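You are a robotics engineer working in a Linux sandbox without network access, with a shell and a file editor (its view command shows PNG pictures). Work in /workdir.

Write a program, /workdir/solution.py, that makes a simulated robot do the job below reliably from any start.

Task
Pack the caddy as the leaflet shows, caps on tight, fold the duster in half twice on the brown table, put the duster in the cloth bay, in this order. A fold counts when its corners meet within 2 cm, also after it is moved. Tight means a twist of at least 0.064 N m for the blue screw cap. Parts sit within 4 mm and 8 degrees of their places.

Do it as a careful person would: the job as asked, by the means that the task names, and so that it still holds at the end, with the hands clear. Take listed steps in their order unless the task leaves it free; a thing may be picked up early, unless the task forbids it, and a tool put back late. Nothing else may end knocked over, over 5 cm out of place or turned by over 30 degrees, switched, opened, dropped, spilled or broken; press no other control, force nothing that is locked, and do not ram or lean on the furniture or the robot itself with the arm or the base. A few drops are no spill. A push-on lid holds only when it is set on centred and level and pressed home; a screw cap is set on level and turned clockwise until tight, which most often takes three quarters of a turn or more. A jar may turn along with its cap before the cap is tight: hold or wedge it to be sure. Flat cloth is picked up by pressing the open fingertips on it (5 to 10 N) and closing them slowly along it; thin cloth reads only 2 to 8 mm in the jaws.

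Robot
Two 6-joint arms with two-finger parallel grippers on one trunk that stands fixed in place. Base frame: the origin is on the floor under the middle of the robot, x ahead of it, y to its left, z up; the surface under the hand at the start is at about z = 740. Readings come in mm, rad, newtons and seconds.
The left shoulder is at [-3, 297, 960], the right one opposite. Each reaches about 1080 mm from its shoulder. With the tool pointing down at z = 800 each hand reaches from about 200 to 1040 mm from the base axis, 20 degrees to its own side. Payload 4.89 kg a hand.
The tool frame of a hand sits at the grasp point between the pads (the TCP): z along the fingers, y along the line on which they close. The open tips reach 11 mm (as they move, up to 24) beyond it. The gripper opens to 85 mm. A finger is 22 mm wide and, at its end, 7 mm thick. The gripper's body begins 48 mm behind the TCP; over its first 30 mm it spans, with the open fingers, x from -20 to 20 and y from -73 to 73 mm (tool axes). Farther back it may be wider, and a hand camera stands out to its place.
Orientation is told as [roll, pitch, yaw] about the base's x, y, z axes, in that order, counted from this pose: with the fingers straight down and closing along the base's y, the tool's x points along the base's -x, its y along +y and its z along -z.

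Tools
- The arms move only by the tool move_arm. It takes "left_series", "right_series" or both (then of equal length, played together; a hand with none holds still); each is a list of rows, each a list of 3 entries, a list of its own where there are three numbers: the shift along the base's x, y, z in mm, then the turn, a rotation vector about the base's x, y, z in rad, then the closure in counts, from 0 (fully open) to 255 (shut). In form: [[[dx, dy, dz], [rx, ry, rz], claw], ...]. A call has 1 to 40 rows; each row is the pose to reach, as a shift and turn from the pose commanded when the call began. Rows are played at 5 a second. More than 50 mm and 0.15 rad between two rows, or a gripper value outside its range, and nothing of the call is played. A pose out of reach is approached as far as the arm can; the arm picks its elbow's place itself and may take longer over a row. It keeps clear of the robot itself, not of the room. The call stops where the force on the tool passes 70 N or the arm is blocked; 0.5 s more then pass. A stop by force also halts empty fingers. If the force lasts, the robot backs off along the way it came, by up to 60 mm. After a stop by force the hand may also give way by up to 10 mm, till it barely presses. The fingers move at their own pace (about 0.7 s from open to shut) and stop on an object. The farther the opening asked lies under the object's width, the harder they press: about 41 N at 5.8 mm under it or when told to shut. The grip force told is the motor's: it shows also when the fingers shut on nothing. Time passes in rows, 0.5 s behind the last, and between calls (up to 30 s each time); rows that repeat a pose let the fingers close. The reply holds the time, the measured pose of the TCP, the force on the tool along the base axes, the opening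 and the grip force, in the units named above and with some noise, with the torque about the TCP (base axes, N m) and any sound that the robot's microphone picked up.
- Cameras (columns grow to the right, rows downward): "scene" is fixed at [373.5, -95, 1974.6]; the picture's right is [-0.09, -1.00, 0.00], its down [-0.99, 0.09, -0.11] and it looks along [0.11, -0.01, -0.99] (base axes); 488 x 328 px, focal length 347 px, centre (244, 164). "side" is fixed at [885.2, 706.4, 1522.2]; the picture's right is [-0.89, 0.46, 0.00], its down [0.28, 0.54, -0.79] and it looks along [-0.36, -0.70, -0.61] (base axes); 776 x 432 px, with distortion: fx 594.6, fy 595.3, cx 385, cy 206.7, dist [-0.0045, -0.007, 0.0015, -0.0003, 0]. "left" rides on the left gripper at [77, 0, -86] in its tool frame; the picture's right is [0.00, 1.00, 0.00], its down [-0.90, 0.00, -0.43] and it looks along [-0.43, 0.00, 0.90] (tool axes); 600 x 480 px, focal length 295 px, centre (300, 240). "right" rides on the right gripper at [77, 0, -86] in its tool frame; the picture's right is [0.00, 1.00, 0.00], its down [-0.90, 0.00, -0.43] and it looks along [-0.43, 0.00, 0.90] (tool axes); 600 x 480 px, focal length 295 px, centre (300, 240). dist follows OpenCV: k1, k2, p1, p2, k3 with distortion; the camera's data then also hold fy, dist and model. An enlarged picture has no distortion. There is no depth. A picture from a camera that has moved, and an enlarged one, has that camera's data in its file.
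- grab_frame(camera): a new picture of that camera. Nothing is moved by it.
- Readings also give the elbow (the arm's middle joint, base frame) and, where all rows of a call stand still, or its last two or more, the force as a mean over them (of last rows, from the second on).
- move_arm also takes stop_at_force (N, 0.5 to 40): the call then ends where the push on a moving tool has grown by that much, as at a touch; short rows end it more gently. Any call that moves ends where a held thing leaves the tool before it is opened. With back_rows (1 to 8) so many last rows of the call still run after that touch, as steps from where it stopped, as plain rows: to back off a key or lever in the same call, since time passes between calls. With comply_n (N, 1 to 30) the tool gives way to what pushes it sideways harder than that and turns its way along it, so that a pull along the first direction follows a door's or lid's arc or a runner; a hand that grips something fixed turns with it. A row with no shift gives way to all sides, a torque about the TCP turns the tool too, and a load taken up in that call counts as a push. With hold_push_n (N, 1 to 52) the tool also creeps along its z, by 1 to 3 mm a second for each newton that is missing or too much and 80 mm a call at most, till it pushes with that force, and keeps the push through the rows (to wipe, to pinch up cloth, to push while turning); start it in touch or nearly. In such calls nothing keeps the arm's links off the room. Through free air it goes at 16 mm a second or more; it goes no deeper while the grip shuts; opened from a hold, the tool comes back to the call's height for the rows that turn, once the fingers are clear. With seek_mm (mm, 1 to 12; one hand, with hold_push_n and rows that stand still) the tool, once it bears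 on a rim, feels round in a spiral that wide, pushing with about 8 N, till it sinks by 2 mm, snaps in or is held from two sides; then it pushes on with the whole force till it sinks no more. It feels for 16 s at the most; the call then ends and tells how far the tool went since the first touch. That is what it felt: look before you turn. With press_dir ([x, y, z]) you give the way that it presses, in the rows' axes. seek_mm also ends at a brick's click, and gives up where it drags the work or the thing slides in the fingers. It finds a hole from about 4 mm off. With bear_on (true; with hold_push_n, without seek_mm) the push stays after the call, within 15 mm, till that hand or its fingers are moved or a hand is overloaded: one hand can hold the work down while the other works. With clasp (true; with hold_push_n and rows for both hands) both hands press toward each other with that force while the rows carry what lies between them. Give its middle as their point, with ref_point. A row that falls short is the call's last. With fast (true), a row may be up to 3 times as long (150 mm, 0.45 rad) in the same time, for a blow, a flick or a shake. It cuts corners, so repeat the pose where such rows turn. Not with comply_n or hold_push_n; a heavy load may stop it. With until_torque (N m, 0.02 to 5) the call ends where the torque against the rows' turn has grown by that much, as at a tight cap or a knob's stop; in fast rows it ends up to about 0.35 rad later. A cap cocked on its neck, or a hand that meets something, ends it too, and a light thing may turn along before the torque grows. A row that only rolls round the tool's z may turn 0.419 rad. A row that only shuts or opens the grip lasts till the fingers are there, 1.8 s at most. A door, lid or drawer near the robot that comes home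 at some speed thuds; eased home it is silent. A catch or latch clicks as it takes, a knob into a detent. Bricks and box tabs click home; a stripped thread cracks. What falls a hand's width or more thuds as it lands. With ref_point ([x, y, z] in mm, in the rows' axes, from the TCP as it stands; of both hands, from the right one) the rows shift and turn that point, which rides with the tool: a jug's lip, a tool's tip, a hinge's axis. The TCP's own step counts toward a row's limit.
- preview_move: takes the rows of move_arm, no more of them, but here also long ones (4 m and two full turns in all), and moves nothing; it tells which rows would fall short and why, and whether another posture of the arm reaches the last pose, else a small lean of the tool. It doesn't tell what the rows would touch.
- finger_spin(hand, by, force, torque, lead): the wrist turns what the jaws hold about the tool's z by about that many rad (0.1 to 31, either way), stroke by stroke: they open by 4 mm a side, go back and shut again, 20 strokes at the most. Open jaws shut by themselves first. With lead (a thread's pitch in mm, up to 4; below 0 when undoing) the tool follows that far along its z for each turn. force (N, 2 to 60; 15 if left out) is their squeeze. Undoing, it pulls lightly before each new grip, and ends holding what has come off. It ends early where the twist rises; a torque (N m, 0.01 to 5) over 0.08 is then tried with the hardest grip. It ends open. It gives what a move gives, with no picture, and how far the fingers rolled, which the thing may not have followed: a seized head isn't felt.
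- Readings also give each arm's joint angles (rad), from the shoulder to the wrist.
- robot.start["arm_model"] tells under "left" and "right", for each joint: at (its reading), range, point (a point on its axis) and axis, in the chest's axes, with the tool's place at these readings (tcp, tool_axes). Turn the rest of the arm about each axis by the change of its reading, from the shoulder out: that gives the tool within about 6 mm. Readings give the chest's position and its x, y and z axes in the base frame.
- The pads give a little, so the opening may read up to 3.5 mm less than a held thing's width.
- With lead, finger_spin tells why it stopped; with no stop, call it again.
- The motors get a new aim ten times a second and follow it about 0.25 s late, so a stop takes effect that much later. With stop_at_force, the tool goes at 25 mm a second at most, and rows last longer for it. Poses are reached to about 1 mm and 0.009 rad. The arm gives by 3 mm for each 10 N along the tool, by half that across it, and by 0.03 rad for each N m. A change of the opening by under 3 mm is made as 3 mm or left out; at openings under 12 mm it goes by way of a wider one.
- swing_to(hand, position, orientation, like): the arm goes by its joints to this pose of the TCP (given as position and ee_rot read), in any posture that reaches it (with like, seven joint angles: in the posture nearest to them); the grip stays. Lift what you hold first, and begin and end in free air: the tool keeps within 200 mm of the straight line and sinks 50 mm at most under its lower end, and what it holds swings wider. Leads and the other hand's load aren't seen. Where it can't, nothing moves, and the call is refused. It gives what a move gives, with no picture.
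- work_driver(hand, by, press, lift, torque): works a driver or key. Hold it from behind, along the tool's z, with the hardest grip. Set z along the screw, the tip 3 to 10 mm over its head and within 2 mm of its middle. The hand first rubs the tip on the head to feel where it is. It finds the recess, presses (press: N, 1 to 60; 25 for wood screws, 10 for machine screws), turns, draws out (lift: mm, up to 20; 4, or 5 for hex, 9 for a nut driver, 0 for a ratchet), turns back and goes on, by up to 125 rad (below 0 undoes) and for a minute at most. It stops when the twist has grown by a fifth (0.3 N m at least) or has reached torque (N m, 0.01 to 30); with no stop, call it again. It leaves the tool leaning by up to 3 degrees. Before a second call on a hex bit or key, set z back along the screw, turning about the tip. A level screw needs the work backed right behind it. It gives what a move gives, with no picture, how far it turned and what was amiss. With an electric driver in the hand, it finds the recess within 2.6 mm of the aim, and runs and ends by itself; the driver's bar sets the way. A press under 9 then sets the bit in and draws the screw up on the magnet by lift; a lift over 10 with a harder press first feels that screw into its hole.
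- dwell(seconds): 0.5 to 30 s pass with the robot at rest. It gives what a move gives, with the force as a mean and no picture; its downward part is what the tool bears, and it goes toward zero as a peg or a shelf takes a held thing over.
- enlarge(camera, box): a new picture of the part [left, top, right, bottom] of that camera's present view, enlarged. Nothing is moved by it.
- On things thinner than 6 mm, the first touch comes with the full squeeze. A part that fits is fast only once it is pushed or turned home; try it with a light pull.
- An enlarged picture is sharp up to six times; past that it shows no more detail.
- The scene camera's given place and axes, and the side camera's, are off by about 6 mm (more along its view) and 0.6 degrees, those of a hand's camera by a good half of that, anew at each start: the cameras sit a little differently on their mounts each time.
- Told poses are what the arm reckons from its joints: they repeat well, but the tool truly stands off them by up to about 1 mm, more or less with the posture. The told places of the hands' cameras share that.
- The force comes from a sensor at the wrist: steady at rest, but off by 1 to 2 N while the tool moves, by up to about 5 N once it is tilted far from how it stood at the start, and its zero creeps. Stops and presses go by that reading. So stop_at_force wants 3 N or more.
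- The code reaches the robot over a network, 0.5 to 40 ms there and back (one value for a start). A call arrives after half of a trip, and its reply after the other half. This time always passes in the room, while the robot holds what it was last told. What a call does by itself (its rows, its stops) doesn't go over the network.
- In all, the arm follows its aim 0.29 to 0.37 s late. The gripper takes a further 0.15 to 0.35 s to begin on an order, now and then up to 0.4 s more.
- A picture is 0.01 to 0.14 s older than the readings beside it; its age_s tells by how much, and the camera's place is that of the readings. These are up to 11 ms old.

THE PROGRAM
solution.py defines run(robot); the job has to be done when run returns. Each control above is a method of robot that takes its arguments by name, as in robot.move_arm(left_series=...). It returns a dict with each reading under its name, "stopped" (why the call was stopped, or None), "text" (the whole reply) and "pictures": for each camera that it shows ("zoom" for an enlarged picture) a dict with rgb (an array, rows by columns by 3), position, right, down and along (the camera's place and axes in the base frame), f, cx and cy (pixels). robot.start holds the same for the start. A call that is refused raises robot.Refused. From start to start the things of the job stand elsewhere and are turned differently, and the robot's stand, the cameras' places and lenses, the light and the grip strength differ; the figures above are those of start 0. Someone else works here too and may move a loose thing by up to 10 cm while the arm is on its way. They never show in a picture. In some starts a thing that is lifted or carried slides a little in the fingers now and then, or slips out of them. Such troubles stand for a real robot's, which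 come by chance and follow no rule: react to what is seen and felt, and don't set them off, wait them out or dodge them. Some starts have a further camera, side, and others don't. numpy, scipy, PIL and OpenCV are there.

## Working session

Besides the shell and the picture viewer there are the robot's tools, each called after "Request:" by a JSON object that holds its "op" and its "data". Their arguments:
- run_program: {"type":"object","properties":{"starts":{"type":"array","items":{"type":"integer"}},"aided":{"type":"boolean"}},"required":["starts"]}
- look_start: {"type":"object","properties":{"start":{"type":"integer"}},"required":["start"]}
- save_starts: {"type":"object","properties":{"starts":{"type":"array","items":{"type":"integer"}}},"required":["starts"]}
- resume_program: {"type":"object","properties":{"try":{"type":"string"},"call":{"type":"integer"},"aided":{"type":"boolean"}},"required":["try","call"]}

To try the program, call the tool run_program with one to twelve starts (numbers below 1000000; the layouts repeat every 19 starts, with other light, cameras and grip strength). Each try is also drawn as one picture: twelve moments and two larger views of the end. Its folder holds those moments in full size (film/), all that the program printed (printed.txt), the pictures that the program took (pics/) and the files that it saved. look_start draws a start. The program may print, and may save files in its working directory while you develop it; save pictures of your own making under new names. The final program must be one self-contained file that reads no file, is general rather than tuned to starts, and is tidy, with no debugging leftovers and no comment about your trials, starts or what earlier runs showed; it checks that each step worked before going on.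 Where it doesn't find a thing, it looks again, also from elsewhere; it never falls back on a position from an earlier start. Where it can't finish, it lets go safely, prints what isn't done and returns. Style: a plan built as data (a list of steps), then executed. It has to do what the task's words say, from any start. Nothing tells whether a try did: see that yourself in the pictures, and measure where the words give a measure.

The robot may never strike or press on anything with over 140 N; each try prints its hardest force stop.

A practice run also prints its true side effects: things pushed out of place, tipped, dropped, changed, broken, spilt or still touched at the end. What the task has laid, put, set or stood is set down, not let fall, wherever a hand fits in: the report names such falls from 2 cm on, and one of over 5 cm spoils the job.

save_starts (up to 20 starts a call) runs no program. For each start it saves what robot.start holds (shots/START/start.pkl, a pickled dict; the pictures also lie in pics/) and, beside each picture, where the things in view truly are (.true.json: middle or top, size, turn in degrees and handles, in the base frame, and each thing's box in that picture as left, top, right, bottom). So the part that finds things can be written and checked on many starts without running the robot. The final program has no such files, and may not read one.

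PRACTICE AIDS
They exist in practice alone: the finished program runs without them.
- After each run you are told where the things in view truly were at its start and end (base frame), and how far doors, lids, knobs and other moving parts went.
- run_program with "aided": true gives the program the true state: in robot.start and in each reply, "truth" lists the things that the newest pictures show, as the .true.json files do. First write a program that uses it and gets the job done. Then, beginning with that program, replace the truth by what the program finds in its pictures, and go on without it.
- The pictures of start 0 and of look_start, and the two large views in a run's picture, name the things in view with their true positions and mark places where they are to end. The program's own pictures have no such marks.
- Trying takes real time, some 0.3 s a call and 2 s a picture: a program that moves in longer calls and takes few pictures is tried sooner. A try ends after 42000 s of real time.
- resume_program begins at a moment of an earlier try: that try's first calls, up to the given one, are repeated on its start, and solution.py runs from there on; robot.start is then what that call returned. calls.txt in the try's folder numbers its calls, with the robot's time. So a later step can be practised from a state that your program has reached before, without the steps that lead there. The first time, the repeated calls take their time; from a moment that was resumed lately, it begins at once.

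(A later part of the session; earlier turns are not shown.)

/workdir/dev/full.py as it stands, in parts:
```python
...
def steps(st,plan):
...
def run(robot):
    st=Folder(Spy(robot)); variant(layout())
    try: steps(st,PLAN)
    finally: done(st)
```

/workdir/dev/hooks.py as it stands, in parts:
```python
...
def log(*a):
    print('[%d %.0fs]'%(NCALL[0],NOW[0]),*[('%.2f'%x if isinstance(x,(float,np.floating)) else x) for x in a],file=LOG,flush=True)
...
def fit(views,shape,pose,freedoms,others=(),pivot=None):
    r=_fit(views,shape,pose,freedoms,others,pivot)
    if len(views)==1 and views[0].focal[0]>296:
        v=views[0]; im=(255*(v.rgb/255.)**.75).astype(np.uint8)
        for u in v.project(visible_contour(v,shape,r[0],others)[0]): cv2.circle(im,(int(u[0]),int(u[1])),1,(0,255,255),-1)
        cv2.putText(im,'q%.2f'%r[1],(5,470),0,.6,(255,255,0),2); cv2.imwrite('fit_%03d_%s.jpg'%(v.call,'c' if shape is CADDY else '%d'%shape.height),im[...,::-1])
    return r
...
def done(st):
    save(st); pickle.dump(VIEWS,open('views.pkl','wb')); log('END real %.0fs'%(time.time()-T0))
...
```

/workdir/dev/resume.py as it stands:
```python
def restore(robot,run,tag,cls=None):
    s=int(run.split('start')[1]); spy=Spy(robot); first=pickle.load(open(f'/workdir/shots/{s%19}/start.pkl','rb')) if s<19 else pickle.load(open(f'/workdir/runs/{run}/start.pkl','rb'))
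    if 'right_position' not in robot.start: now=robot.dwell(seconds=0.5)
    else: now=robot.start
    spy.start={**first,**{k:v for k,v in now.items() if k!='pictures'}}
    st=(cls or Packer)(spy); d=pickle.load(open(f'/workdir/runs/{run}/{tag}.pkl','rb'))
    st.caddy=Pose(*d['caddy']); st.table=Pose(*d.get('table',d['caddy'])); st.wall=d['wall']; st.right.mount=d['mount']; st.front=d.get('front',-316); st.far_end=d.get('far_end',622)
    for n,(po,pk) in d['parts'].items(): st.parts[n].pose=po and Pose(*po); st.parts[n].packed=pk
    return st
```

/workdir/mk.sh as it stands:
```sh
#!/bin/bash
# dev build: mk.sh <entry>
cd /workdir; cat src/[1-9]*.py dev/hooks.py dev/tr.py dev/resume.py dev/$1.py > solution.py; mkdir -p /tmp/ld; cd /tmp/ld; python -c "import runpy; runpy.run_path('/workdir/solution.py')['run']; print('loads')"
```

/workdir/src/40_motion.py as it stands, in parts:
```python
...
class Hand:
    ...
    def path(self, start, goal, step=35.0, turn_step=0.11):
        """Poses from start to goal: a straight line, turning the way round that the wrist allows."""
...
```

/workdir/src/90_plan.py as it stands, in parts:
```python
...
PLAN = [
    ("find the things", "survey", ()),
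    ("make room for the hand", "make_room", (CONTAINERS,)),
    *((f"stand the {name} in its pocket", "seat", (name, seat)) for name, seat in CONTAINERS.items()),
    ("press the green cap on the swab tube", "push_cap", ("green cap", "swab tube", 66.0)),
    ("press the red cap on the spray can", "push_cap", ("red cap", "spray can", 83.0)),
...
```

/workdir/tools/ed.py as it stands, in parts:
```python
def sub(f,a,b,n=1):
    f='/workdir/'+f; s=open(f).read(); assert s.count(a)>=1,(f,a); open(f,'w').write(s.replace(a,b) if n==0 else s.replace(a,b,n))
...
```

```bash
cd /workdir && cat src/60_packing.py
```

```text
# ------------------------------------------------------------------------------------- packing

class Lost(Failed):
    """The part is no longer in the jaws."""


LEANS = (0, 10, -10, 20, -20, 29, -29, 37, -37, 45, -45)  # of the tool from a part's axis, in degrees
CROSS_LEANS = tuple(side * (90 + lean) for side in (1, -1) for lean in (0, 15, -15, 30, -30, 45))
MOST_LEAN = 50.0      # of the tool from the vertical
BITES = (18.0, 9.0)   # from the fingertips to where the pads bear
PAD_HALF_WIDTH = 11.0
RELEASE_GAP = 7.0     # the jaws open this much wider than the part to let go
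TIGHT = 0.064         # N m at which the screw cap counts as tight
CAP_TOE = 7.0         # the fingertips grip the screw cap this far above its rim's place when it is home
STROKE_STEP = 0.12
MOST_TURNS = 5
TRIES = 4


def spins(pose):
    """A round part's pose, turned about its own axis in all the ways that keep its y level."""
    return [Pose(pose.p, pose.R @ turn(EZ * math.radians(a))) for a in range(0, 360, 10 if pose.axis[2] > 0.7 else 180)]


def snap_heard(reply):
    return any(line.startswith("heard") and "snap" in line for line in reply["text"].splitlines())


def lean_of(tool):
    return degrees_between(tool.axis, -EZ)


class Packer(Station):
    """Takes the parts with the right hand and puts them where they belong."""

    def __init__(self, robot):
        super().__init__(robot)
        self.held = None          # name of the part in the jaws
        self.hold = None          # its pose in the tool frame
        self.held_opening = None  # what the opening read when it was gripped
        self.origin = None        # where it was taken from

    # ---- choosing a grip

    def grip(self, part, lean, at, bite, poses):
        """The tool's pose in the part's frame, and how long a line the pads touch.

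        The pads bear on the part at height `at`, at most `bite` from their tips: less, where the
        fingers would touch the floor with the part at one of the poses.
        """
        sine, cosine = abs(math.sin(math.radians(lean))), math.cos(math.radians(lean))
        for pose in poses:
            if pose.axis[2] > 0.7:
                bite = min(bite, (at - part.toe - PAD_HALF_WIDTH * sine) / max(cosine, 0.01))
            else:
                local = self.caddy.into(pose.out(EZ * at))
                depth = min(13.0, local[2] - CADDY.floor(local) - 1.8)
                bite = min(bite, (depth - PAD_HALF_WIDTH * abs(cosine)) / max(sine, 0.01))
        along = np.arange(-30.0, 30.0)
        touch = ((np.abs(along * sine) < PAD_HALF_WIDTH) & (bite + along * cosine > 0)
                 & (part.shape.radius_at(at + along) > part.width / 2 - 1))
        R = tool_axes(0, lean)
        return Pose(EZ * at - R[:, 2] * (finger_reach(part.width) - bite), R), float(touch.sum())

    def room_above(self, tools, opening, but):
        """The least clearance on the way straight down to each tool pose."""
        rises = (0, 20, 45, 80)
        room = self.clearance(self.right, [tool.raised(r) for tool in tools for r in rises], opening, but)
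        return np.where([lean_of(tool) < MOST_LEAN for tool in tools], room.reshape(-1, len(rises)).min(axis=1), -99.0)

    def placement(self, name, hold, goal, near=None):
        """The best tool pose that brings a part, held so, to its goal, and the clearance there."""
        tools = [pose @ hold.inverse() for pose in spins(goal)]
        room = self.room_above(tools, self.parts[name].width + RELEASE_GAP, [name])
        roll = self.right.posture(np.array([t.p for t in tools]), np.array([t.R for t in tools]))[1]
        away = [norm(rotvec(t.R @ near.R.T)) if near else 0.0 for t in tools]
        i = np.argmax(np.minimum(room, ROOMY) + 0.02 * np.minimum(room, 40) - 0.6 * np.array(away) - 0.4 * np.abs(roll))
        return tools[i], room[i]

    def choose_grip(self, name, start, goal, leans, least_room=0.0):
        """How to take a part from start so that it can be put at goal: (score, its pose, grip, opening), or None."""
        part, options = self.parts[name], []
        at = part.grip_at if max(start.axis[2], goal.axis[2]) > 0.7 else min(part.shape.height / 2, REST_MIDDLE)
        balls = gripper_balls(part.width)
        for lean, bite in itertools.product(leans, BITES):
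            grip, touch = self.grip(part, lean, at, bite, (start, goal))
            poses = [pose for pose in spins(start) if lean_of(pose @ grip) < MOST_LEAN]
            if not poses or touch < 7 or (part.shape.distance(grip.out(balls[:, :3])) - balls[:, 3]).min() < 2.5:
                continue
            target, room_there = self.placement(name, grip.inverse(), goal)
            away = np.array([norm(rotvec((pose @ grip).R @ target.R.T)) for pose in poses])
            for gap in (20, 13, 8) if room_there > least_room else ():
                opening = min(85.0, part.width + gap)
                room = np.minimum(self.room_above([pose @ grip for pose in poses], opening, [name]), room_there)
                score = (np.minimum(room, ROOMY) + 0.02 * np.minimum(room, 40) + 0.2 * gap + 0.15 * min(touch, 25)
                         - 0.04 * (lean_of(target) + lean_of(poses[0] @ grip)) - 0.4 * away + (lean <= 0))
                options += [(score[i], poses[i], grip, opening) for i in np.flatnonzero(room > least_room)]
        return max(options, key=lambda option: option[0], default=None)

    def stopovers(self, name):
        """Free places in the empty cloth bay for a part, standing if it stands now and lying if it lies."""
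        part, bay = self.parts[name], self.caddy @ Pose(CADDY.BAY)
        if part.pose.axis[2] > 0.7:
            poses = [bay @ Pose(np.array([x, y, 0.0])) for y in (55, 0) for x in (-45, 15)]
        else:
            back, up = part.shape.height / 2 + 12, EZ * part.width / 2
            poses = [bay @ Pose(up - back * heading(a), frame_along(heading(a))) for a in (-135, 180, 135, 90, -90, -45)]
        return [pose for pose in poses if all(shape.distance(at.into(pose.out(part.shape.rings))).min() > 25
                                              for shape, at in self.things([name]))]

    # ---- taking and carrying

    def notice_moves(self, trusted):
        """Look whether the loose parts are still in their places; find those that are not. Tells whether any moved.

        Those that turn up where they were join the set of trusted ones, which are not doubted again.
        """
        view = self.right.look()
        caddy_moved = not self.caddy_in_place(view, self.things())
        missed = {name: self.parts[name].pose for name in self.gone(view) if name not in trusted}
        if caddy_moved:
            self.find_caddy_again()
        for name in missed:
            self.parts[name].pose = None
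        for name, pose in missed.items():
            self.find_again(name)
            if norm(self.parts[name].pose.p - pose.p) < 4:
                trusted.add(name)
        return caddy_moved or bool(missed)

    def take(self, name, goal, leans):
        """Grip a part so that it can be put at goal. Tells whether there was such a grip."""
        hand, part, trusted = self.right, self.parts[name], set()
        for _ in range(TRIES + 1):
            if part.pose is None:
                self.find_again(name)
            choice = self.choose_grip(name, part.pose, goal, leans)
            if choice is None:
                return False
            _, part.pose, grip, opening = choice
            tool = part.pose @ grip
            rise = part.pose.out(part.shape.rings)[:, 2].max() + 18 - tool.out(finger_points(opening))[:, 2].min()
            self.travel(tool.raised(rise), opening, rest=3)
            if self.notice_moves(trusted):
                continue
            pose, score = self.refine(name, [hand.look_at(part.pose.out(part.shape.rings), 14)], part.pose, 12)
            shift, part.pose = norm(pose.p - part.pose.p), pose if score > 0.2 else None
            if part.pose is None or shift > 6:
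                continue
            tool = pose @ grip
            hand.go(tool.raised(rise - 8), step=12)
            if hand.creep(tool.p - hand.pose.p, 5.0, 5) or hand.go(tool, rest=1):
                hand.go(tool.raised(rise))
                continue
            hand.set_opening(part.width - part.squeeze, 5)
            if not -part.give < hand.opening - part.width < 2.5:
                hand.set_opening(opening)
                hand.go(tool.raised(rise))
                continue
            self.held, self.held_opening, self.origin, part.pose = name, hand.opening, pose, None
            self.note_hold(hand.pose.inverse() @ pose, 0.0)
            return True
        part.pose = None
        raise Failed(f"the {name} could not be gripped")

    def note_hold(self, hold, play):
        """Keep how the part sits in the jaws, which draw it to their middle but for some play."""
        axis = unit(hold.axis * (1, 0, 1))
        self.hold = Pose(np.clip(hold.p, (-np.inf, -play, -np.inf), (np.inf, play, np.inf)), np.c_[np.cross(EY, axis), EY, axis])

    def look_at_held(self, *more):
        points = (self.right.pose @ self.hold).out(self.parts[self.held].shape.rings)
        return self.right.look_at(np.vstack([points, *more]), 14)

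    def look_again_at_hold(self, view):
        """Follow the held part if a picture shows clearly that it has slid down in the fingers, or tipped."""
        hand, part = self.right, self.parts[self.held]
        pose, across = hand.pose @ self.hold, hand.pose.R[:, 1]
        shape = Squeezed(part.shape, min(1.0, (hand.opening + 0.7) / part.width))
        pads = pose.out(EZ * pose.into(hand.pose.out(EZ * (finger_reach(hand.opening) - 12)))[2])
        #          what the fit has to gain, its freedoms
        guesses = [(0.0, [slide(EZ, 0, 0.3), tip(across, 0, 0.3)]), (0.04, [slide(EZ, 20, 6), tip(across, 0, 0.5)])]
        if part.stands:  # a slender part looks much the same when it tips toward the camera
            guesses.append((0.25, [slide(EZ, 14, 6), tip(across, 12, 4)]))
        fits = [(fit([view], shape, pose, [slide(across, 0, 0.5), *freedoms], self.screens(pose), pads), gain)
                for gain, freedoms in guesses]
        pose, quality = max(fits, key=lambda f: f[0][1] - f[1])[0]
        if quality > 0.4:
            self.note_hold(hand.pose.inverse() @ pose, 1.0)

    def check_hold(self, stopped=None):
        if self.right.opening < self.held_opening - 3.2 or "left the tool" in (stopped or ""):
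            raise Lost(f"the {self.held} slipped out of the jaws")
        if stopped:
            raise Failed(f"the hand was stopped with the {self.held}: {stopped}")

    def carry(self, goal):
        """Bring the held part to a pose."""
        hand, part = self.right, self.parts[self.held]
        tool, room = self.placement(self.held, self.hold, goal, near=hand.pose)
        if room < -3:
            raise Failed(f"there is no room for the hand with the {self.held}")
        load = self.hold.out(part.shape.rings)
        lowest = (hand.pose.out(load)[:, 2].min(), tool.out(load)[:, 2].min())
        corners = self.route(hand, tool, hand.opening, load=load, least_rise=max(0.0, self.table_z + 45 - max(lowest)))
        self.check_hold(hand.go(*corners, rest=3))

    def move_held(self, pose, **options):
        """Take the held part straight to a pose near by, whatever its spin there."""
        now = self.right.pose @ self.hold
        goal = Pose(pose.p, swing(now.axis, pose.axis) @ now.R)
        self.check_hold(self.right.go(goal @ self.hold.inverse(), **options))

    def above(self, goal):
        """How far the held part's foot is above a goal."""
        return float((self.right.pose @ self.hold).p[2] - goal.p[2])

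    def let_go(self, pose):
        """Open the jaws, with the part resting at pose, and rise clear of it."""
        hand, part = self.right, self.parts[self.held]
        part.pose, self.held = pose, None
        hand.ease()
        hand.set_opening(part.width + RELEASE_GAP, 5)
        top = pose.out(part.shape.rings)[:, 2].max()
        hand.go(hand.pose.raised(top + 18 - hand.pose.out(finger_points(hand.opening))[:, 2].min()), rest=2, step=25)

    def set_down(self, goal):
        """Put the held part down on whatever is under it."""
        self.carry(goal.raised(20))
        self.look_again_at_hold(self.look_at_held())
        self.move_held(goal.raised(12), step=10)
        self.right.creep(-18 * EZ, 1.5, 3)
        self.let_go(goal)

    def move_to_stopover(self, name, suits):
        """Put a part down at a stopover that suits the next grip."""
        leans = LEANS if self.parts[name].pose.axis[2] > 0.7 else CROSS_LEANS
        for stopover in self.stopovers(name):
            if suits(stopover) and self.take(name, stopover, leans):
                return self.set_down(stopover)
        raise Failed(f"the hand cannot get at the {name}")

    def take_for(self, name, goal, leans=LEANS):
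        """Grip a part for a goal, by way of a stopover if the hand cannot get at it as it is."""
        if not self.take(name, goal, leans):
            self.move_to_stopover(name, lambda pose: self.choose_grip(name, pose, goal, leans, 2.0))
            if not self.take(name, goal, leans):
                raise Failed(f"the hand cannot get at the {name}")

    # ---- the steps

    def seat_pose(self, seat):
        x, y, _, _, floor = CADDY.SEATS[seat]
        return self.caddy @ Pose(np.array([x, y, floor]))

    def make_room(self, seats):
        """Take caps out of corners that the hand could not get into once the containers stand in their seats."""
        caps = [name for name in self.parts if "cap" in name and not self.parts[name].packed]
        loose = {name: self.parts[name].pose for name in seats}
        for name, seat in seats.items():
            self.parts[name].pose = self.seat_pose(seat)
        shut_in = [name for name in caps if not self.choose_grip(name, self.parts[name].pose, self.stopovers(name)[0], LEANS, 5.0)]
        for name, pose in loose.items():
            self.parts[name].pose = pose
        for name in shut_in:
            self.move_to_stopover(name, lambda pose: True)

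    def take_aim(self, target):
        """Measure the held part and the caddy near a target in one picture. Gives the picture."""
        view = self.look_at_held(circle(target, 45, 8)[0])
        self.look_again_at_hold(view)
        others = self.things() + [(self.parts[self.held].shape, self.right.pose @ self.hold)]
        pose, quality = fit([view], CADDY, self.caddy, [slide(EX, 5), slide(EY, 5), tip(EZ, 0, 0.1)], others, target)
        if quality > 0.5:
            self.follow_caddy(pose)
        elif not self.caddy_in_place(self.right.look(), others):
            raise Failed("the caddy has been moved")
        return view

    def lower_onto(self, goal):
        """Bring the held part over a goal and lower it until it touches."""
        self.move_held(goal.raised(self.above(goal)), step=6, rest=1)
        self.right.creep(-EZ * (self.above(goal) + 6), 2.0, 4)
        self.check_hold()

    def seat(self, name, seat):
        """Stand a part in its pocket or socket."""
        hand, part = self.right, self.parts[name]
        depth = CADDY.SEATS[seat][3] - CADDY.SEATS[seat][4]
        if part.pose is not None and norm(part.pose.p - self.seat_pose(seat).p) < 3 and self.confirm(name):
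            return
        self.take_for(name, self.seat_pose(seat))
        for miss in (0, 0, 4, -4):  # pictures tell least about the part's distance from the camera
            self.carry(self.seat_pose(seat).raised(depth + 16))
            self.take_aim(self.seat_pose(seat).p + EZ * depth)
            goal = self.seat_pose(seat)
            self.lower_onto(goal.shifted(np.cross(hand.pose.R[:, 1], EZ) * miss))
            if self.above(goal) > depth - 6:
                hand.push(10, seek_mm=5)
            elif self.above(goal) > 2:
                hand.push(12)
            self.check_hold()
            if self.above(goal) < 11:  # short of the floor by a little only if it has slid in the fingers
                self.let_go(goal)
                if not self.confirm(name):
                    raise Failed(f"the {name} does not sit right")
                return
            hand.ease()
            hand.go(hand.pose.raised(max(5.0, depth + 16 - self.above(goal))), step=12)
        raise Failed(f"the {name} does not go into its place")

    def confirm(self, name):
        """Check that a part sits where it was put: from where the hand is, and if need be from the side."""
        part = self.parts[name]
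        freedoms = [slide(EX, 2, 1), slide(EY, 2, 1), slide(EZ, 8, 2)]
        for where in (None, (260, 0, -20), (260, 70, 25)):
            if where:
                self.travel(self.viewpoint(part.pose.out(EZ * part.shape.height / 2), *where))
            view = self.right.look_at(part.pose.out(part.shape.rings), 14)
            others = self.screens(part.pose, name)
            pose, quality = fit([view], part.shape, part.pose, freedoms, others)
            colour = colour_match([view], part.shape, pose.p[None], pose.R, others)[0][0]
            if quality > 0.35 and colour > 0.25 and norm(pose.p - part.pose.p) < 3.5:
                part.packed = True
                return True
        part.pose = None
        return False

    def bring_cap(self, name, onto, height, leans):
        """Set a cap on its container, centred and level. Gives the pose that it has when it is home."""
        hand, body = self.right, self.parts[onto]
        self.take_for(name, body.pose.raised(height), leans)
        self.carry(body.pose.raised(body.shape.height + 14))
        view = self.take_aim(body.pose.out(EZ * height))
        others = self.screens(body.pose, onto) + [(self.parts[name].shape, hand.pose @ self.hold)]
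        pose, quality = fit([view], body.shape, body.pose, [slide(EX, 2, 0.3), slide(EY, 2, 0.3)], others)
        goal = (pose if quality > 0.5 else body.pose).raised(height)
        self.lower_onto(goal)
        return goal

    def feel_top(self, point):
        """Set the shut fingertips lightly on a cap. Gives how far above a point they touch."""
        hand = self.right
        tips = hand.pose.out(finger_points(0))
        lowest = tips[tips[:, 2] < tips[:, 2].min() + 1.5].mean(axis=0)
        over = hand.pose.shifted(point - lowest)
        hand.go(over.raised(25), opening=0, rest=3, step=15)
        hand.go(over.raised(12), step=12)
        hand.creep(-17 * EZ, 1.2, 3.5)
        return hand.pose.p[2] - over.p[2]

    def press_on(self, point):
        """Press on a cap with the shut fingertips. Tells whether its top is down at a point then."""
        hand = self.right
        proud = self.feel_top(point)
        level = hand.pose.p[2] - proud
        snapped = any(snap_heard(hand.push(force)) for force in (25, 38, 50))
        hand.ease()
        return snapped or hand.pose.p[2] < level + 1.8

    def lift_off(self):
        self.right.go(self.right.pose.raised(30), opening=60, rest=3)

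    def push_cap(self, name, onto, height):
        """Set a cap on and press it home."""
        hand = self.right
        goal = self.bring_cap(name, onto, height, LEANS)
        snapped = snap_heard(hand.reply) or any(snap_heard(hand.push(force)) for force in (10, 21))
        self.let_go(goal)
        if not snapped:
            snapped = self.press_on(goal.out(EZ * self.parts[name].shape.height))
            self.lift_off()
        if not snapped or not self.confirm(name):
            self.parts[name].pose = None
            raise Failed(f"the {name} is not home")

    def stroke(self, axis, way):
        """Poses that turn the hand about an upright axis (way -1: clockwise) as far as the wrist and the room allow."""
        hand = self.right
        poses = [hand.pose.turned(turn(EZ * way * STROKE_STEP * i), axis) for i in range(1, 45)]
        free = self.clearance(hand, poses, self.parts[self.held].width + 9, [self.held, "dropper bottle"]) > 1
        return poses[:max(int(np.argmin(np.r_[free, False])) - 3, 0)]

    def regrip_cap(self, goal):
        """Let go of the screw cap, turn back, and grip it again, well above the bottle's shoulder."""
        hand, cap = self.right, self.parts[self.held]
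        hand.ease()
        hand.set_opening(cap.width + 9)
        hand.go(Pose(goal.p + EZ * (CAP_TOE + finger_reach(cap.width)), hand.pose.R), step=6)
        hand.follow(self.stroke(goal.p, 1))
        hand.set_opening(cap.width - cap.squeeze, 5)
        self.check_hold()

    def screw_cap(self, name, onto, height):
        """Screw a cap on, pressing down so that the bottle stays put, until the twist is well over TIGHT."""
        hand = self.right
        goal = self.bring_cap(name, onto, height, (0,))
        slack, turned, tight = hand.torque[2], 0.0, False
        try:
            while not tight and turned < MOST_TURNS * 2 * math.pi:
                stroke = self.stroke(goal.p, -1)
                stopped = hand.follow(stroke, hold_push_n=18, until_torque=1.5 * TIGHT)
                turned += max(STROKE_STEP * len(stroke), 1.0)
                self.regrip_cap(goal)
                tight = (stopped or turned > MOST_TURNS * math.pi) and self.tighten(goal, slack)
        finally:
            self.let_go(goal)
        proud = self.feel_top(goal.out(EZ * self.parts[name].shape.height))
        self.lift_off()
        if not tight or proud > 2 or not self.confirm(name):
            raise Failed(f"the {name} is not home and tight")

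    def tighten(self, goal, slack):
        """Turn on in small steps, pressing harder each time. Tells whether the twist has got high enough."""
        hand = self.right
        for force in (15, 19, 22, 22):
            hand.push(force, 4)
            hand.follow([hand.pose.turned(turn(-EZ * 0.02 * i), goal.p) for i in range(1, 6)], hold_push_n=force)
            if hand.pose.p[2] - finger_reach(hand.opening) < goal.p[2]:  # the fingers may bear on the bottle
                return False
            if hand.torque[2] - slack > 1.5 * TIGHT:
                return True
        return False

    def recover(self):
        """After a step has gone wrong: put down what is still held, and get the hand out of the way."""
        hand = self.right
        hand.ease()
        if self.held:
            part, name = self.parts[self.held], self.held
            try:
                self.check_hold()
                hand.go(hand.pose.raised(25), step=12)
                self.set_down(self.origin)
            except Failed:
                self.held, self.parts[name].pose = None, None
                hand.set_opening(part.width + RELEASE_GAP)
        hand.go(hand.pose.raised(max(0.0, self.table_z + 190 - hand.pose.p[2])), step=20)
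        if not self.caddy_in_place(self.look_from(*CADDY_VIEWS[0]), self.things()):
            self.find_caddy_again()
```

```bash
cd /workdir && cat src/70_duster.py src/90_plan.py dev/cloth.py dev/variant tools/*.sh tools/ed.py
```

```text
# -------------------------------------------------------------------------------------- duster

@dataclass
class Sheet:
    """The duster as seen from above: its outline on the table, and its four outermost corners."""
    view: View
    outline: np.ndarray
    near_left: np.ndarray
    near_right: np.ndarray
    far_right: np.ndarray
    far_left: np.ndarray

    @property
    def corners(self):
        return np.array([self.near_left, self.near_right, self.far_right, self.far_left])

    @property
    def middle(self):
        return self.corners.mean(axis=0)

    @property
    def ahead(self):
        return (self.far_left + self.far_right - self.near_left - self.near_right) / 2

    @property
    def leftward(self):
        return (self.far_left + self.near_left - self.far_right - self.near_right) / 2

    def edge(self, point, outward):
        """Where a finger's track through a point leaves the cloth."""
        offsets = self.outline - point
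        on_track = np.abs(offsets @ np.cross(EZ, outward)) < PAD_HALF_WIDTH
        return point + outward * (offsets[on_track] @ outward).max()


def sheet_in(view, table, height):
    """The duster in a picture, or None unless all of it shows."""
    mask = cv2.morphologyEx(view.mask("yellow").astype(np.uint8), cv2.MORPH_OPEN, np.ones((2, 2), np.uint8))
    mask &= view.mask("yellow")
    contours = cv2.findContours(cv2.morphologyEx(mask, cv2.MORPH_CLOSE, np.ones((5, 5), np.uint8)),
                                cv2.RETR_EXTERNAL, cv2.CHAIN_APPROX_NONE)[0]
    if not contours:
        return None
    outline = view.on_level(max(contours, key=cv2.contourArea)[:, 0] + 0.5, table.p[2] + height)
    middle, size, angle = cv2.minAreaRect(table.into(outline)[:, :2].astype(np.float32))
    if min(size) < 60 or not view.sees(outline + 4 * unit(outline - outline.mean(axis=0))).all():
        return None
    outline[:, 2] = table.p[2]
    yaw = (angle + 45) % 90 - 45
    return Sheet(view, outline, *(outline[np.argmax(outline @ table.R @ heading(yaw + a))] for a in (135, -135, -45, 45)))


def play_together(hands, series, **options):
    reply = hands[0].robot.move_arm(**{hand.name + "_series": rows for hand, rows in zip(hands, series)}, **options)
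    for hand in hands:
        hand.read(reply)
    return reply["stopped"]


def together(hands, paths, **options):
    """Take one hand or both along paths of equal length. Gives the reason of a stop, or None."""
    for first in range(0, len(paths[0]), 40):
        stopped = play_together(hands, [hand.rows(path[first:first + 40]) for hand, path in zip(hands, paths)], **options)
        if stopped:
            return stopped
    return None


def shift_together(hands, shift, step, rest=1):
    count = max(1, math.ceil(1.5 * norm(shift) / step))
    shares = np.r_[smooth(np.arange(1, count + 1) / count), np.ones(rest)]
    return together(hands, [[hand.pose.shifted(s * shift) for s in shares] for hand in hands])


def mirrored(point, origin, normal):
    return point - 2 * np.dot(point - origin, normal) * normal


def closing_along(direction, side):
    """Tool pointing down and closing along a level direction, with its camera to the left (side 1) or right of it."""
    x = side * np.cross(EZ, direction)
    return np.c_[x, np.cross(-EZ, x), -EZ]


@dataclass
class Fold:
    opening: float  # of the jaws as they are set on the cloth
    outside: float  # the outer finger is set this far beyond the hem
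    tilt: float     # degrees by which the tool leans, so that the outer finger bears on the table
    inset: float    # from a corner along the edge to the pinch
    short: tuple    # each pinch is laid down this far short of its place, as the hem springs out
    height: float   # of the fingertips as they let go, and the opening then
    sweep: float    # they then move on by this much, to turn the hem over


FIRST_FOLD = Fold(36, 3, 0, 62, (14, 20), 16, 45)
SECOND_FOLD = Fold(46, 7, 1.5, 80, (26,), 20, 52)
PRESS = 7.0
OVERHANG = 18.0  # the duster's near edge is slid this far over the table's, so that a finger gets under the folds
HOOK = dict(depth=16.0, tilt=50, push=0.0, H=70.0, h=10.0, release=14, sweep=16, x=42, y=-62, top=1)


class Folder(Packer):
    """Folds the duster and lays it in the cloth bay."""

    def __init__(self, robot):
        super().__init__(robot)
        self.duster_at = None  # where the duster's middle should be by now
        self.depth = None      # of the duster spread flat, from its near edge to its far edge
        self.crease = None     # a point of the first crease, and the way from it to the near edge

    def find_duster(self, distance, height=1.0):
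        """Measure the duster from above, from farther off if need be."""
        target = self.table.out((-80, 440, 0)) if self.duster_at is None else self.duster_at
        for more, yaw, nearer in ((0, 0, 0), (50, 0, 50), (90, 0, 0), (50, 30, -60), (90, -40, 60)):
            try:
                self.travel(self.viewpoint(target - nearer * self.table.R[:, 0], distance + more, yaw, 8), opening=85, rest=3)
            except Failed:
                continue
            sheet = sheet_in(self.right.look(), self.table, height)
            if sheet is not None:
                self.duster_at = sheet.middle
                return sheet
        raise Failed("the duster was not found")

    def touch_down(self, hands, points, tools, opening, force):
        """Set the fingertips on the cloth, with the middle between them at the points."""
        poses = [Pose(point - R[:, 2] * finger_reach(opening) + EZ * (6 + abs(R[2, 1]) * opening / 2), R)
                 for point, R in zip(points, tools)]
        for hand, pose in reversed(list(zip(hands, poses))):
            self.travel(pose.raised(70), opening, hand, rest=0)
        shift_together(hands, -70 * EZ, 25, 2)
        for _ in range(3):
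            together(hands, [[hand.pose] * 6 for hand in hands], hold_push_n=force, press_dir=[0, 0, -1])
            if min(hand.force[2] for hand in hands) > force - 2:
                break

    def draw_to_edge(self):
        """Slide the duster square to the table, until its near edge stands out over the table's."""
        sheet, hands, toward = self.find_duster(450), [self.left, self.right], -self.table.R[:, 0]
        self.far_end = self.table_edge([sheet.view], self.front + np.arange(20.0, 400, 8), np.arange(200.0, 800, 2), 1)
        self.depth, inset, deep = norm(sheet.ahead), 55.0, OVERHANG + 16
        ahead, left = unit(sheet.ahead), unit(sheet.leftward)
        starts = [sheet.near_left - inset * left + deep * ahead, sheet.near_right + inset * left + deep * ahead]
        first = self.table.out((self.front - OVERHANG + deep, self.far_end - inset - 28, 0))
        ends = [first, first - norm(starts[0] - starts[1]) * self.table.R[:, 1]]
        self.touch_down(hands, starts, [closing_along(toward, side) for side in (-1, 1)], 0, PRESS - 1)
        count = math.ceil(max(norm(b - a) for a, b in zip(starts, ends)) / 7)
        shares = np.r_[smooth(np.arange(1, count + 1) / count), 1]
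        together(hands, [[hand.pose.shifted(s * (b - a)) for s in shares] for hand, a, b in zip(hands, starts, ends)],
                 hold_push_n=PRESS - 1)
        shift_together(hands, 90 * EZ, 25, 0)
        self.duster_at = np.mean(ends, axis=0) - toward * (self.depth / 2 - deep)
        self.park_left()

    def fold(self, hands, edges, places, sides, way, how):
        """Pinch up the cloth at points of its edge, carry these over to their places, and stroke the hem flat."""
        upright = [closing_along(way, side) for side in sides]
        lean = np.cross(way, EZ) * math.radians(how.tilt)
        self.touch_down(hands, [edge + way * (how.opening / 2 - how.outside) for edge in edges], [turn(lean) @ R for R in upright],
                        how.opening, PRESS)
        count = int(how.opening / 7) + 3
        claws = np.r_[np.linspace(hands[0].claw, 255, count + 1)[1:], 255, 255]
        rows = [[(way * min(i / (count - 1), 1) * (how.opening / 2 + 1)).tolist(), [0, 0, 0], int(claw)]
                for i, claw in enumerate(claws)]
        play_together(hands, [rows] * len(hands), hold_push_n=PRESS, press_dir=[0, 0, -1])
        paths = []
        for hand, place, short, R in zip(hands, places, how.short, upright):
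            hand.claw, start = 255, hand.pose.p
            goal = place - way * (how.opening - how.outside + 1 + short) + EZ * (finger_reach(0) + how.height)
            paths.append([Pose(start + (goal - start) * smooth(t) + EZ * 100 * math.sin(math.pi * t) ** 0.9,
                               turn(lean * (1 - smooth(t))) @ R) for t in np.linspace(0, 1, 24)[1:]])
        together(hands, paths)
        for hand in hands:
            hand.claw = hand.counts(how.height)
        shift_together(hands, 0 * EZ, 1, 4)
        shift_together(hands, way * how.sweep, 8)
        shift_together(hands, 90 * EZ, 35, 0)

    def first_fold(self):
        sheet = self.find_duster(450)
        across = unit(sheet.far_left - sheet.far_right)
        way, inset = np.cross(EZ, across), FIRST_FOLD.inset
        edges = [sheet.edge(point, -way) for point in (sheet.far_left - inset * across, sheet.far_right + inset * across)]
        self.crease = (sheet.far_left + sheet.far_right + way * self.depth) / 2, way
        places = [mirrored(edge, *self.crease) for edge in edges]
        self.fold([self.left, self.right], edges, places, (-1, 1), way, FIRST_FOLD)
        self.duster_at = self.crease[0] + way * self.depth / 4
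        self.park_left()

    def second_fold(self):
        sheet = self.find_duster(380, 4)
        point, toward = self.crease
        way, point = np.cross(EZ, toward), point + toward * (self.depth / 2 - SECOND_FOLD.inset)
        left, right = sheet.edge(point, -way), sheet.edge(point, way)
        self.fold([self.right], [left], [right], (-1,), way, SECOND_FOLD)
        self.duster_at = (left + 3 * right) / 4

    def hook_poses(self, hem):
        """Tool axes, opening, and the way of the lower fingertip under the four corners, whose right edge is at hem."""
        options, depth = [], HOOK["depth"]
        for tilt, yaw, lean in itertools.product(range(30, HOOK["tilt"] + 1, 5), (-20, -10, 0, 10), (0, 10, 20, 30)):
            R = self.table.R @ turn(EZ * math.radians(yaw)) @ turn(EY * math.radians(lean)) @ turn(EX * math.radians(tilt)) @ DOWN
            opening = min(85.0, (depth + 26) / R[2, 1])
            shape, balls = on_pad(np.zeros(3), self.table.R.T @ R, opening), gripper_balls(opening)
            points = np.vstack([np.c_[finger_points(opening), np.zeros(30 + 6)], balls])
            for out in range(10, 22):
                slab = box_distance(shape.out(points[:, :3]), (out, -999, -999), (999, 999, depth)) - points[:, 3]
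                if slab.min() > 1.5:
                    under = hem + depth * math.tan(math.radians(tilt)) + 2
                    tips = self.table.out([(self.front - out, v, z) for v, z in (
                        (hem - 18, 50), (hem - 18, -depth), (under, -depth), (under + HOOK["push"], HOOK["top"]))])
                    options.append((tilt - 2 * out - 0.15 * lean - 0.1 * abs(yaw), R, opening, tips))
                    break
        for _, R, opening, tips in sorted(options, key=lambda option: -option[0]):
            poses = [on_pad(tip, R, opening) for tip in tips] + [on_pad(tips[-1], R, 4)]
            if self.right.posture(np.array([pose.p for pose in poses]), np.array([R] * len(poses)))[2].all():
                return R, opening, tips
        raise Failed("the hand cannot get under the duster")

    def grip_corners(self):
        """Put one finger under the four corners where they stand out over the table's edge, and shut the other on them."""
        hand, outline = self.right, self.table.into(self.find_duster(300, 4).outline)
        hem = outline[outline[:, 0] < self.front + 5, 1].min()
        R, opening, tips = self.hook_poses(hem)
        poses = [on_pad(tip, R, opening) for tip in tips]
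        self.travel(poses[0], opening, rest=0)
        hand.go(poses[1].raised(HOOK["depth"] + 8), step=20)
        hand.creep(poses[1].p - hand.pose.p, 4, 8)
        hand.go(*poses[1:3], step=8)
        hand.go(poses[3], step=6, rest=1)
        openings = np.r_[np.linspace(opening, 0, 9)[1:], 0, 0]
        hand.play([hand.rows([on_pad(tips[-1], R, max(w, 4))])[0][:2] + [hand.counts(w)] for w in openings])
        hand.claw = 255

    def draw_into_bay(self):
        """Tow the duster by its corners along the bay's diagonal, and let go of them in the far right corner."""
        hand, bay = self.right, self.caddy @ Pose(CADDY.BAY)
        start, end = hand.pose.out(EZ * finger_reach(0)), bay.out((HOOK["x"], HOOK["y"], HOOK["h"]))
        controls = np.array([start, start + self.table.R @ (10, -190, 0), end - bay.R @ (160, -160, 0), end])
        t = np.linspace(0, 1, 400)[:, None]
        curve = sum(math.comb(3, i) * t ** i * (1 - t) ** (3 - i) * point for i, point in enumerate(controls))
        along = np.r_[0, np.cumsum(np.linalg.norm(np.diff(curve, axis=0), axis=1))]
        curve[:, 2] = np.interp(along, (0, 70, along[-1] - 90, along[-1]), (start[2], *[self.table_z + HOOK["H"]] * 2, end[2]))
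        ends = [bay.R @ tool_axes(yaw, -lean) for lean in range(0, 36, 5) for yaw in (90, 75, 60)]
        room = self.clearance(hand, [on_pad(end, R, 0) for R in ends], 0.0)
        last = ends[int(np.argmax(np.minimum(room, 8)))]
        poses = []
        for s in smooth(np.linspace(0, 1, 65)[1:]) * along[-1]:
            upright = turn(smooth(min(s / 100, 1)) * rotvec(self.table.R @ DOWN @ hand.pose.R.T)) @ hand.pose.R
            R = turn(smooth(np.clip((s - 40) / (0.6 * along[-1]), 0, 1)) * rotvec(last @ DOWN.T @ self.table.R.T)) @ upright
            poses.append(on_pad(curve[np.searchsorted(along, s - 1e-6)], R, 0))
        hand.follow(poses + poses[-1:])

    def release_corners(self):
        hand, bay = self.right, self.caddy @ Pose(CADDY.BAY)
        hand.set_opening(HOOK["release"])
        hand.go(hand.pose.shifted(bay.R @ (HOOK["sweep"], 0, 3)), step=6)
        hand.go(hand.pose.raised(130))
        self.duster_at = bay.p


def on_pad(point, R, opening):
    """The tool's pose with the tip of the pad of its finger on the -y side at a point."""
    return Pose(point - R @ (0, -opening / 2, finger_reach(opening)), R)


# ---------------------------------------------------------------------------------------- plan

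CONTAINERS = {"swab tube": "far right", "polish jar": "middle right", "dust blower": "middle left",
              "spray can": "near right", "dropper bottle": "near left"}

#       what is to be done, the method that does it, its arguments
PLAN = [
    ("find the things", "survey", ()),
    ("make room for the hand", "make_room", (CONTAINERS,)),
    *((f"stand the {name} in its pocket", "seat", (name, seat)) for name, seat in CONTAINERS.items()),
    ("press the green cap on the swab tube", "push_cap", ("green cap", "swab tube", 66.0)),
    ("press the red cap on the spray can", "push_cap", ("red cap", "spray can", 83.0)),
    ("screw the blue cap on the dropper bottle", "screw_cap", ("blue cap", "dropper bottle", 75.0)),
    ("stand the black brush in the right socket", "seat", ("black brush", "right socket")),
    ("stand the blue brush in the left socket", "seat", ("blue brush", "left socket")),
    ("draw the duster to the table's edge", "draw_to_edge", ()),
    ("fold the duster in half", "first_fold", ()),
    ("fold the duster in half again", "second_fold", ()),
    ("grip", "grip_corners", ()),
    ("tow", "draw_into_bay", ()),
    ("release", "release_corners", ()),
]
exec(open('/workdir/dev/full.py').read().split('def run(')[0])
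def run(robot):
    st=Folder(Spy(robot)); variant(layout())
    try:
        quick(st); save2(st); steps(st,PLAN[[p[1] for p in PLAN].index('draw_to_edge'):])
    finally: done(st)
{0:dict(),1:dict(depth=20),2:dict(push=5),3:dict(),4:dict(depth=20),5:dict(push=5),
7:dict(top=-4),9:dict(depth=20,top=-4),10:dict(OVERHANG=16),12:dict(OVERHANG=16,depth=20),16:dict(top=6),17:dict(OVERHANG=20,depth=20)}
#!/bin/bash
cd /workdir; for r in runs/$1_*; do echo "== $r $(grep -h '] layout' $r/log.txt | cut -d' ' -f5-)"; grep -h "## \|\] hook \|FAILED" $r/log.txt | sed 's/  */ /g; s/, /,/g; s/ open [0-9.]*//; s/## //; s/release_corners/rel/; s/draw_into_bay/tow/' | cut -d' ' -f3- | sed -n "${2:-1,\$}p" | cut -c1-120; done
#!/bin/bash
# lg.sh run [from] [to]
sed 's/ ax \[0\. 0\. 1\.\]//g; s/, .press_dir.: \[0, 0, -1\]//; s/stopped in row [0-9]* (right hand): //; s/  */ /g' /workdir/runs/$1/log.txt | awk -v a=${2:-0} -v b=${3:-9999} '{n=substr($1,2)+0; if(n>=a&&n<=b)print}' | cut -c1-${W:-210}
def sub(f,a,b,n=1):
    f='/workdir/'+f; s=open(f).read(); assert s.count(a)>=1,(f,a); open(f,'w').write(s.replace(a,b) if n==0 else s.replace(a,b,n))
def between(f,a,b,new):
    f='/workdir/'+f; s=open(f).read(); i=s.index(a); j=s.index(b,i) if b else len(s); open(f,'w').write(s[:i]+new+s[j:])
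```

```bash
cd /workdir && python - <<'E'
import sys; sys.path.insert(0,'tools')
from ed import *
sub('dev/hooks.py',"'%d'%shape.height)","'%d'%getattr(shape,'shape',shape).height)")
sub('dev/full.py',"""    try: steps(st,PLAN)
    finally: done(st)""","""    try: steps(st,PLAN)
    except Exception as e: log('CRASH',traceback.format_exc()); print('CRASH',repr(e)[:200])
    finally: done(st)""")
E
./mk.sh full; ls runs | tail -15; nproc; free -g; df -h /workdir | tail -1
```

```text
loads
031_start3
031_start4
031_start7
032_start19
032_start20
032_start21
032_start22
032_start23
032_start24
032_start26
032_start28
032_start29
032_start31
032_start35
032_start36
2
               total        used        free      shared  buff/cache   available
Mem:               3           0           3           0           0           3
Swap:              0           0           0
/dev/vda        252G  4.8G   77G   6% /
```

Request:
{"op": "run_program", "data": {"starts": [19], "aided": true}}

```text
start 19: the program ran to its end; ended at 708 s after 306 calls; force stops 0; side effects: none; picture: runs/033_start19/film.png
truly, at the start (base frame, mm): dropper bottle middle [524.0, -175.0, 785.0], turned 159.0 degrees; red spray can middle [521.0, -246.0, 793.0], turned -53.0 degrees; dust blower middle [550.0, -386.0, 796.0], turned -77.0 degrees; polish jar middle [549.0, -483.0, 764.0], turned -93.0 degrees; swab tube middle [526.0, -563.0, 778.0], turned -131.0 degrees; soft dusting brush middle [442.0, -434.0, 759.0], turned -2.0 degrees; stiff flux brush middle [478.0, -435.0, 759.0], turned -2.0 degrees; blue screw cap middle [465.0, -153.0, 750.0], turned -114.0 degrees; red snap cap middle [433.0, -266.0, 755.0], turned -157.0 degrees; green push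 cap middle [587.0, -145.0, 748.0], turned 104.0 degrees; duster middle [630.0, 72.0, 741.0], its own corners [[440.0, 213.0, 742.0], [489.0, -107.0, 741.0], [809.0, -63.0, 741.0], [760.0, 256.0, 741.0]], 100% lying open; brown table top [744.0, -170.0, 740.0], turned -90.0 degrees; cloth bay top [709.0, -283.0, 746.0], turned -90.0 degrees; brush rest middle [461.0, -420.0, 749.0], turned -92.0 degrees; teal caddy middle [709.0, -360.0, 766.0], turned -90.0 degrees
truly, at the end (base frame, mm): dropper bottle middle [642.0, -429.0, 791.0], turned 145.0 degrees; red spray can middle [642.0, -500.0, 799.0], turned -53.0 degrees; dust blower middle [708.0, -428.0, 802.0], turned -77.0 degrees; polish jar middle [709.0, -501.0, 770.0], turned -95.0 degrees; swab tube middle [777.0, -499.0, 784.0], turned -131.0 degrees; soft dusting brush middle [780.0, -408.0, 816.0], turned -58.0 degrees; stiff flux brush middle [779.0, -452.0, 816.0], turned -7.0 degrees; blue screw cap middle [642.0, -429.0, 831.0], turned -128.0 degrees; red snap cap middle [642.0, -500.0, 844.0], turned -166.0 degrees; green push cap middle [777.0, -499.0, 820.0], turned 105.0 degrees; duster middle [704.0, -272.0, 751.0], its own corners [[783.0, -337.0, 759.0], [782.0, -349.0, 747.0], [793.0, -347.0, 752.0], [780.0, -310.0, 750.0]], 27% lying open; brown table top [744.0, -170.0, 740.0], turned -90.0 degrees; cloth bay top [709.0, -283.0, 746.0], turned -90.0 degrees; teal caddy middle [709.0, -360.0, 766.0], turned -90.0 degrees; cleaning kit leaflet middle [967.0, -317.0, 873.0], turned -92.0 degrees; mailer right front ear middle [467.0, 589.0, 741.0], turned to -0.0 degrees (shut 90.0, open 0.0)
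truly, parts that move: mailer right front ear turns from 90 (shut) to 0 (open) degrees: -0 at the start, -0 to -0 on the way, -0 at the end; mailer right inner wall turns from 90 (shut) to 0 (open) degrees: 0 at the start, 0 to 0 on the way, 0 at the end
```

```bash
cd /workdir; tools/cl.sh 033; grep -c . runs/033_start19/log.txt; grep "END real\|FAILED\|tighten\|press_on" runs/033_start19/log.txt; ls runs/033_start19 | head -50 | tr '\n' ' '
```

```text
== runs/033_start19 {}
seen 3d 461 c1 [-218,254,1] rel [[320,44,0],[271,363,0],[-49,320,1]] top 743 w 84.90
seen 3d 458 c1 [-331,280,-9] rel [[319,-5,10],[318,318,10],[-3,321,0]] top 743 w 85.20
seen 3d 324 c1 [-330,281,-3] rel [[-1,-5,12],[-3,313,10],[-2,319,2]] top 755 w 84.90
seen 3d 35 c1 [-331,285,-1] rel [[0,-6,8],[34,0,5],[12,0,8]] top 771 w 85.20
hook 276.75 [ 0.13 0.75 -0.64] [0.11 0.63 0.77] 54.83 [-329. 297.81 -16. ]
hook 3d 35 c1 [-331,285,-1] rel [[0,-6,8],[34,0,5],[12,0,8]] top 771 w 55.20
hook 3d 35 c1 [-331,285,-1] rel [[0,-6,8],[34,0,5],[12,0,8]] top 771 w 55.20
hook 3d 35 c1 [-331,285,-1] rel [[0,-6,8],[34,0,5],[12,0,8]] top 771 w 55.20
hook 3d 35 c1 [-331,285,-1] rel [[0,-6,8],[34,0,5],[12,0,8]] top 771 w 55.20
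hook 3d 34 c1 [-329,287,13] rel [[1,-6,5],[33,-2,-7],[10,-2,2]] top 771 w 55.20
hook 3d 32 c1 [-327,286,17] rel [[2,-6,5],[31,-5,-5],[6,-3,3]] top 770 w 3.10
tow 3d 31 c1 [44,19,35] rel [[0,2,8],[8,29,-4],[0,4,2]] top 783 w 2.80
rel 3d 35 c1 [48,19,36] rel [[2,5,11],[14,29,-11],[0,5,5]] top 787 w 14.90
rel 3d 36 c1 [66,20,31] rel [[2,7,12],[6,30,-16],[-1,5,8]] top 783 w 14.90
rel 3d 39 c1 [74,10,7] rel [[11,2,5],[-2,39,3],[1,12,12]] top 771 w 14.90
seen 3d 39 c1 [74,10,7] rel [[11,2,5],[-2,39,3],[1,12,12]] top 771 w 85.20
end [-3.38 10.47 5.37]
189
[138 300s] press_on -> True  
[183 410s] tighten -> True  
[306 708s] END real 1705s
calls.txt duster_024.pkl duster_038.pkl duster_058.pkl duster_072.pkl duster_086.pkl duster_100.pkl duster_117.pkl duster_140.pkl duster_191.pkl duster_220.pkl duster_247.pkl duster_257.pkl duster_271.pkl duster_281.pkl duster_295.pkl duster_298.pkl duster_304.pkl film film.png fit_003_c.jpg fit_006_c.jpg fit_008_c.jpg fit_010_c.jpg fit_012_c.jpg fit_014_c.jpg fit_027_77.jpg fit_033_77.jpg fit_033_c.jpg fit_038_77.jpg fit_047_48.jpg fit_053_48.jpg fit_053_c.jpg fit_058_48.jpg fit_061_112.jpg fit_072_112.jpg fit_075_106.jpg fit_081_106.jpg fit_081_c.jpg fit_086_106.jpg fit_089_89.jpg fit_095_89.jpg fit_095_c.jpg fit_100_89.jpg fit_103_16.jpg fit_109_16.jpg fit_109_77.jpg fit_109_c.jpg fit_117_16.jpg fit_120_31.jpg 
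```

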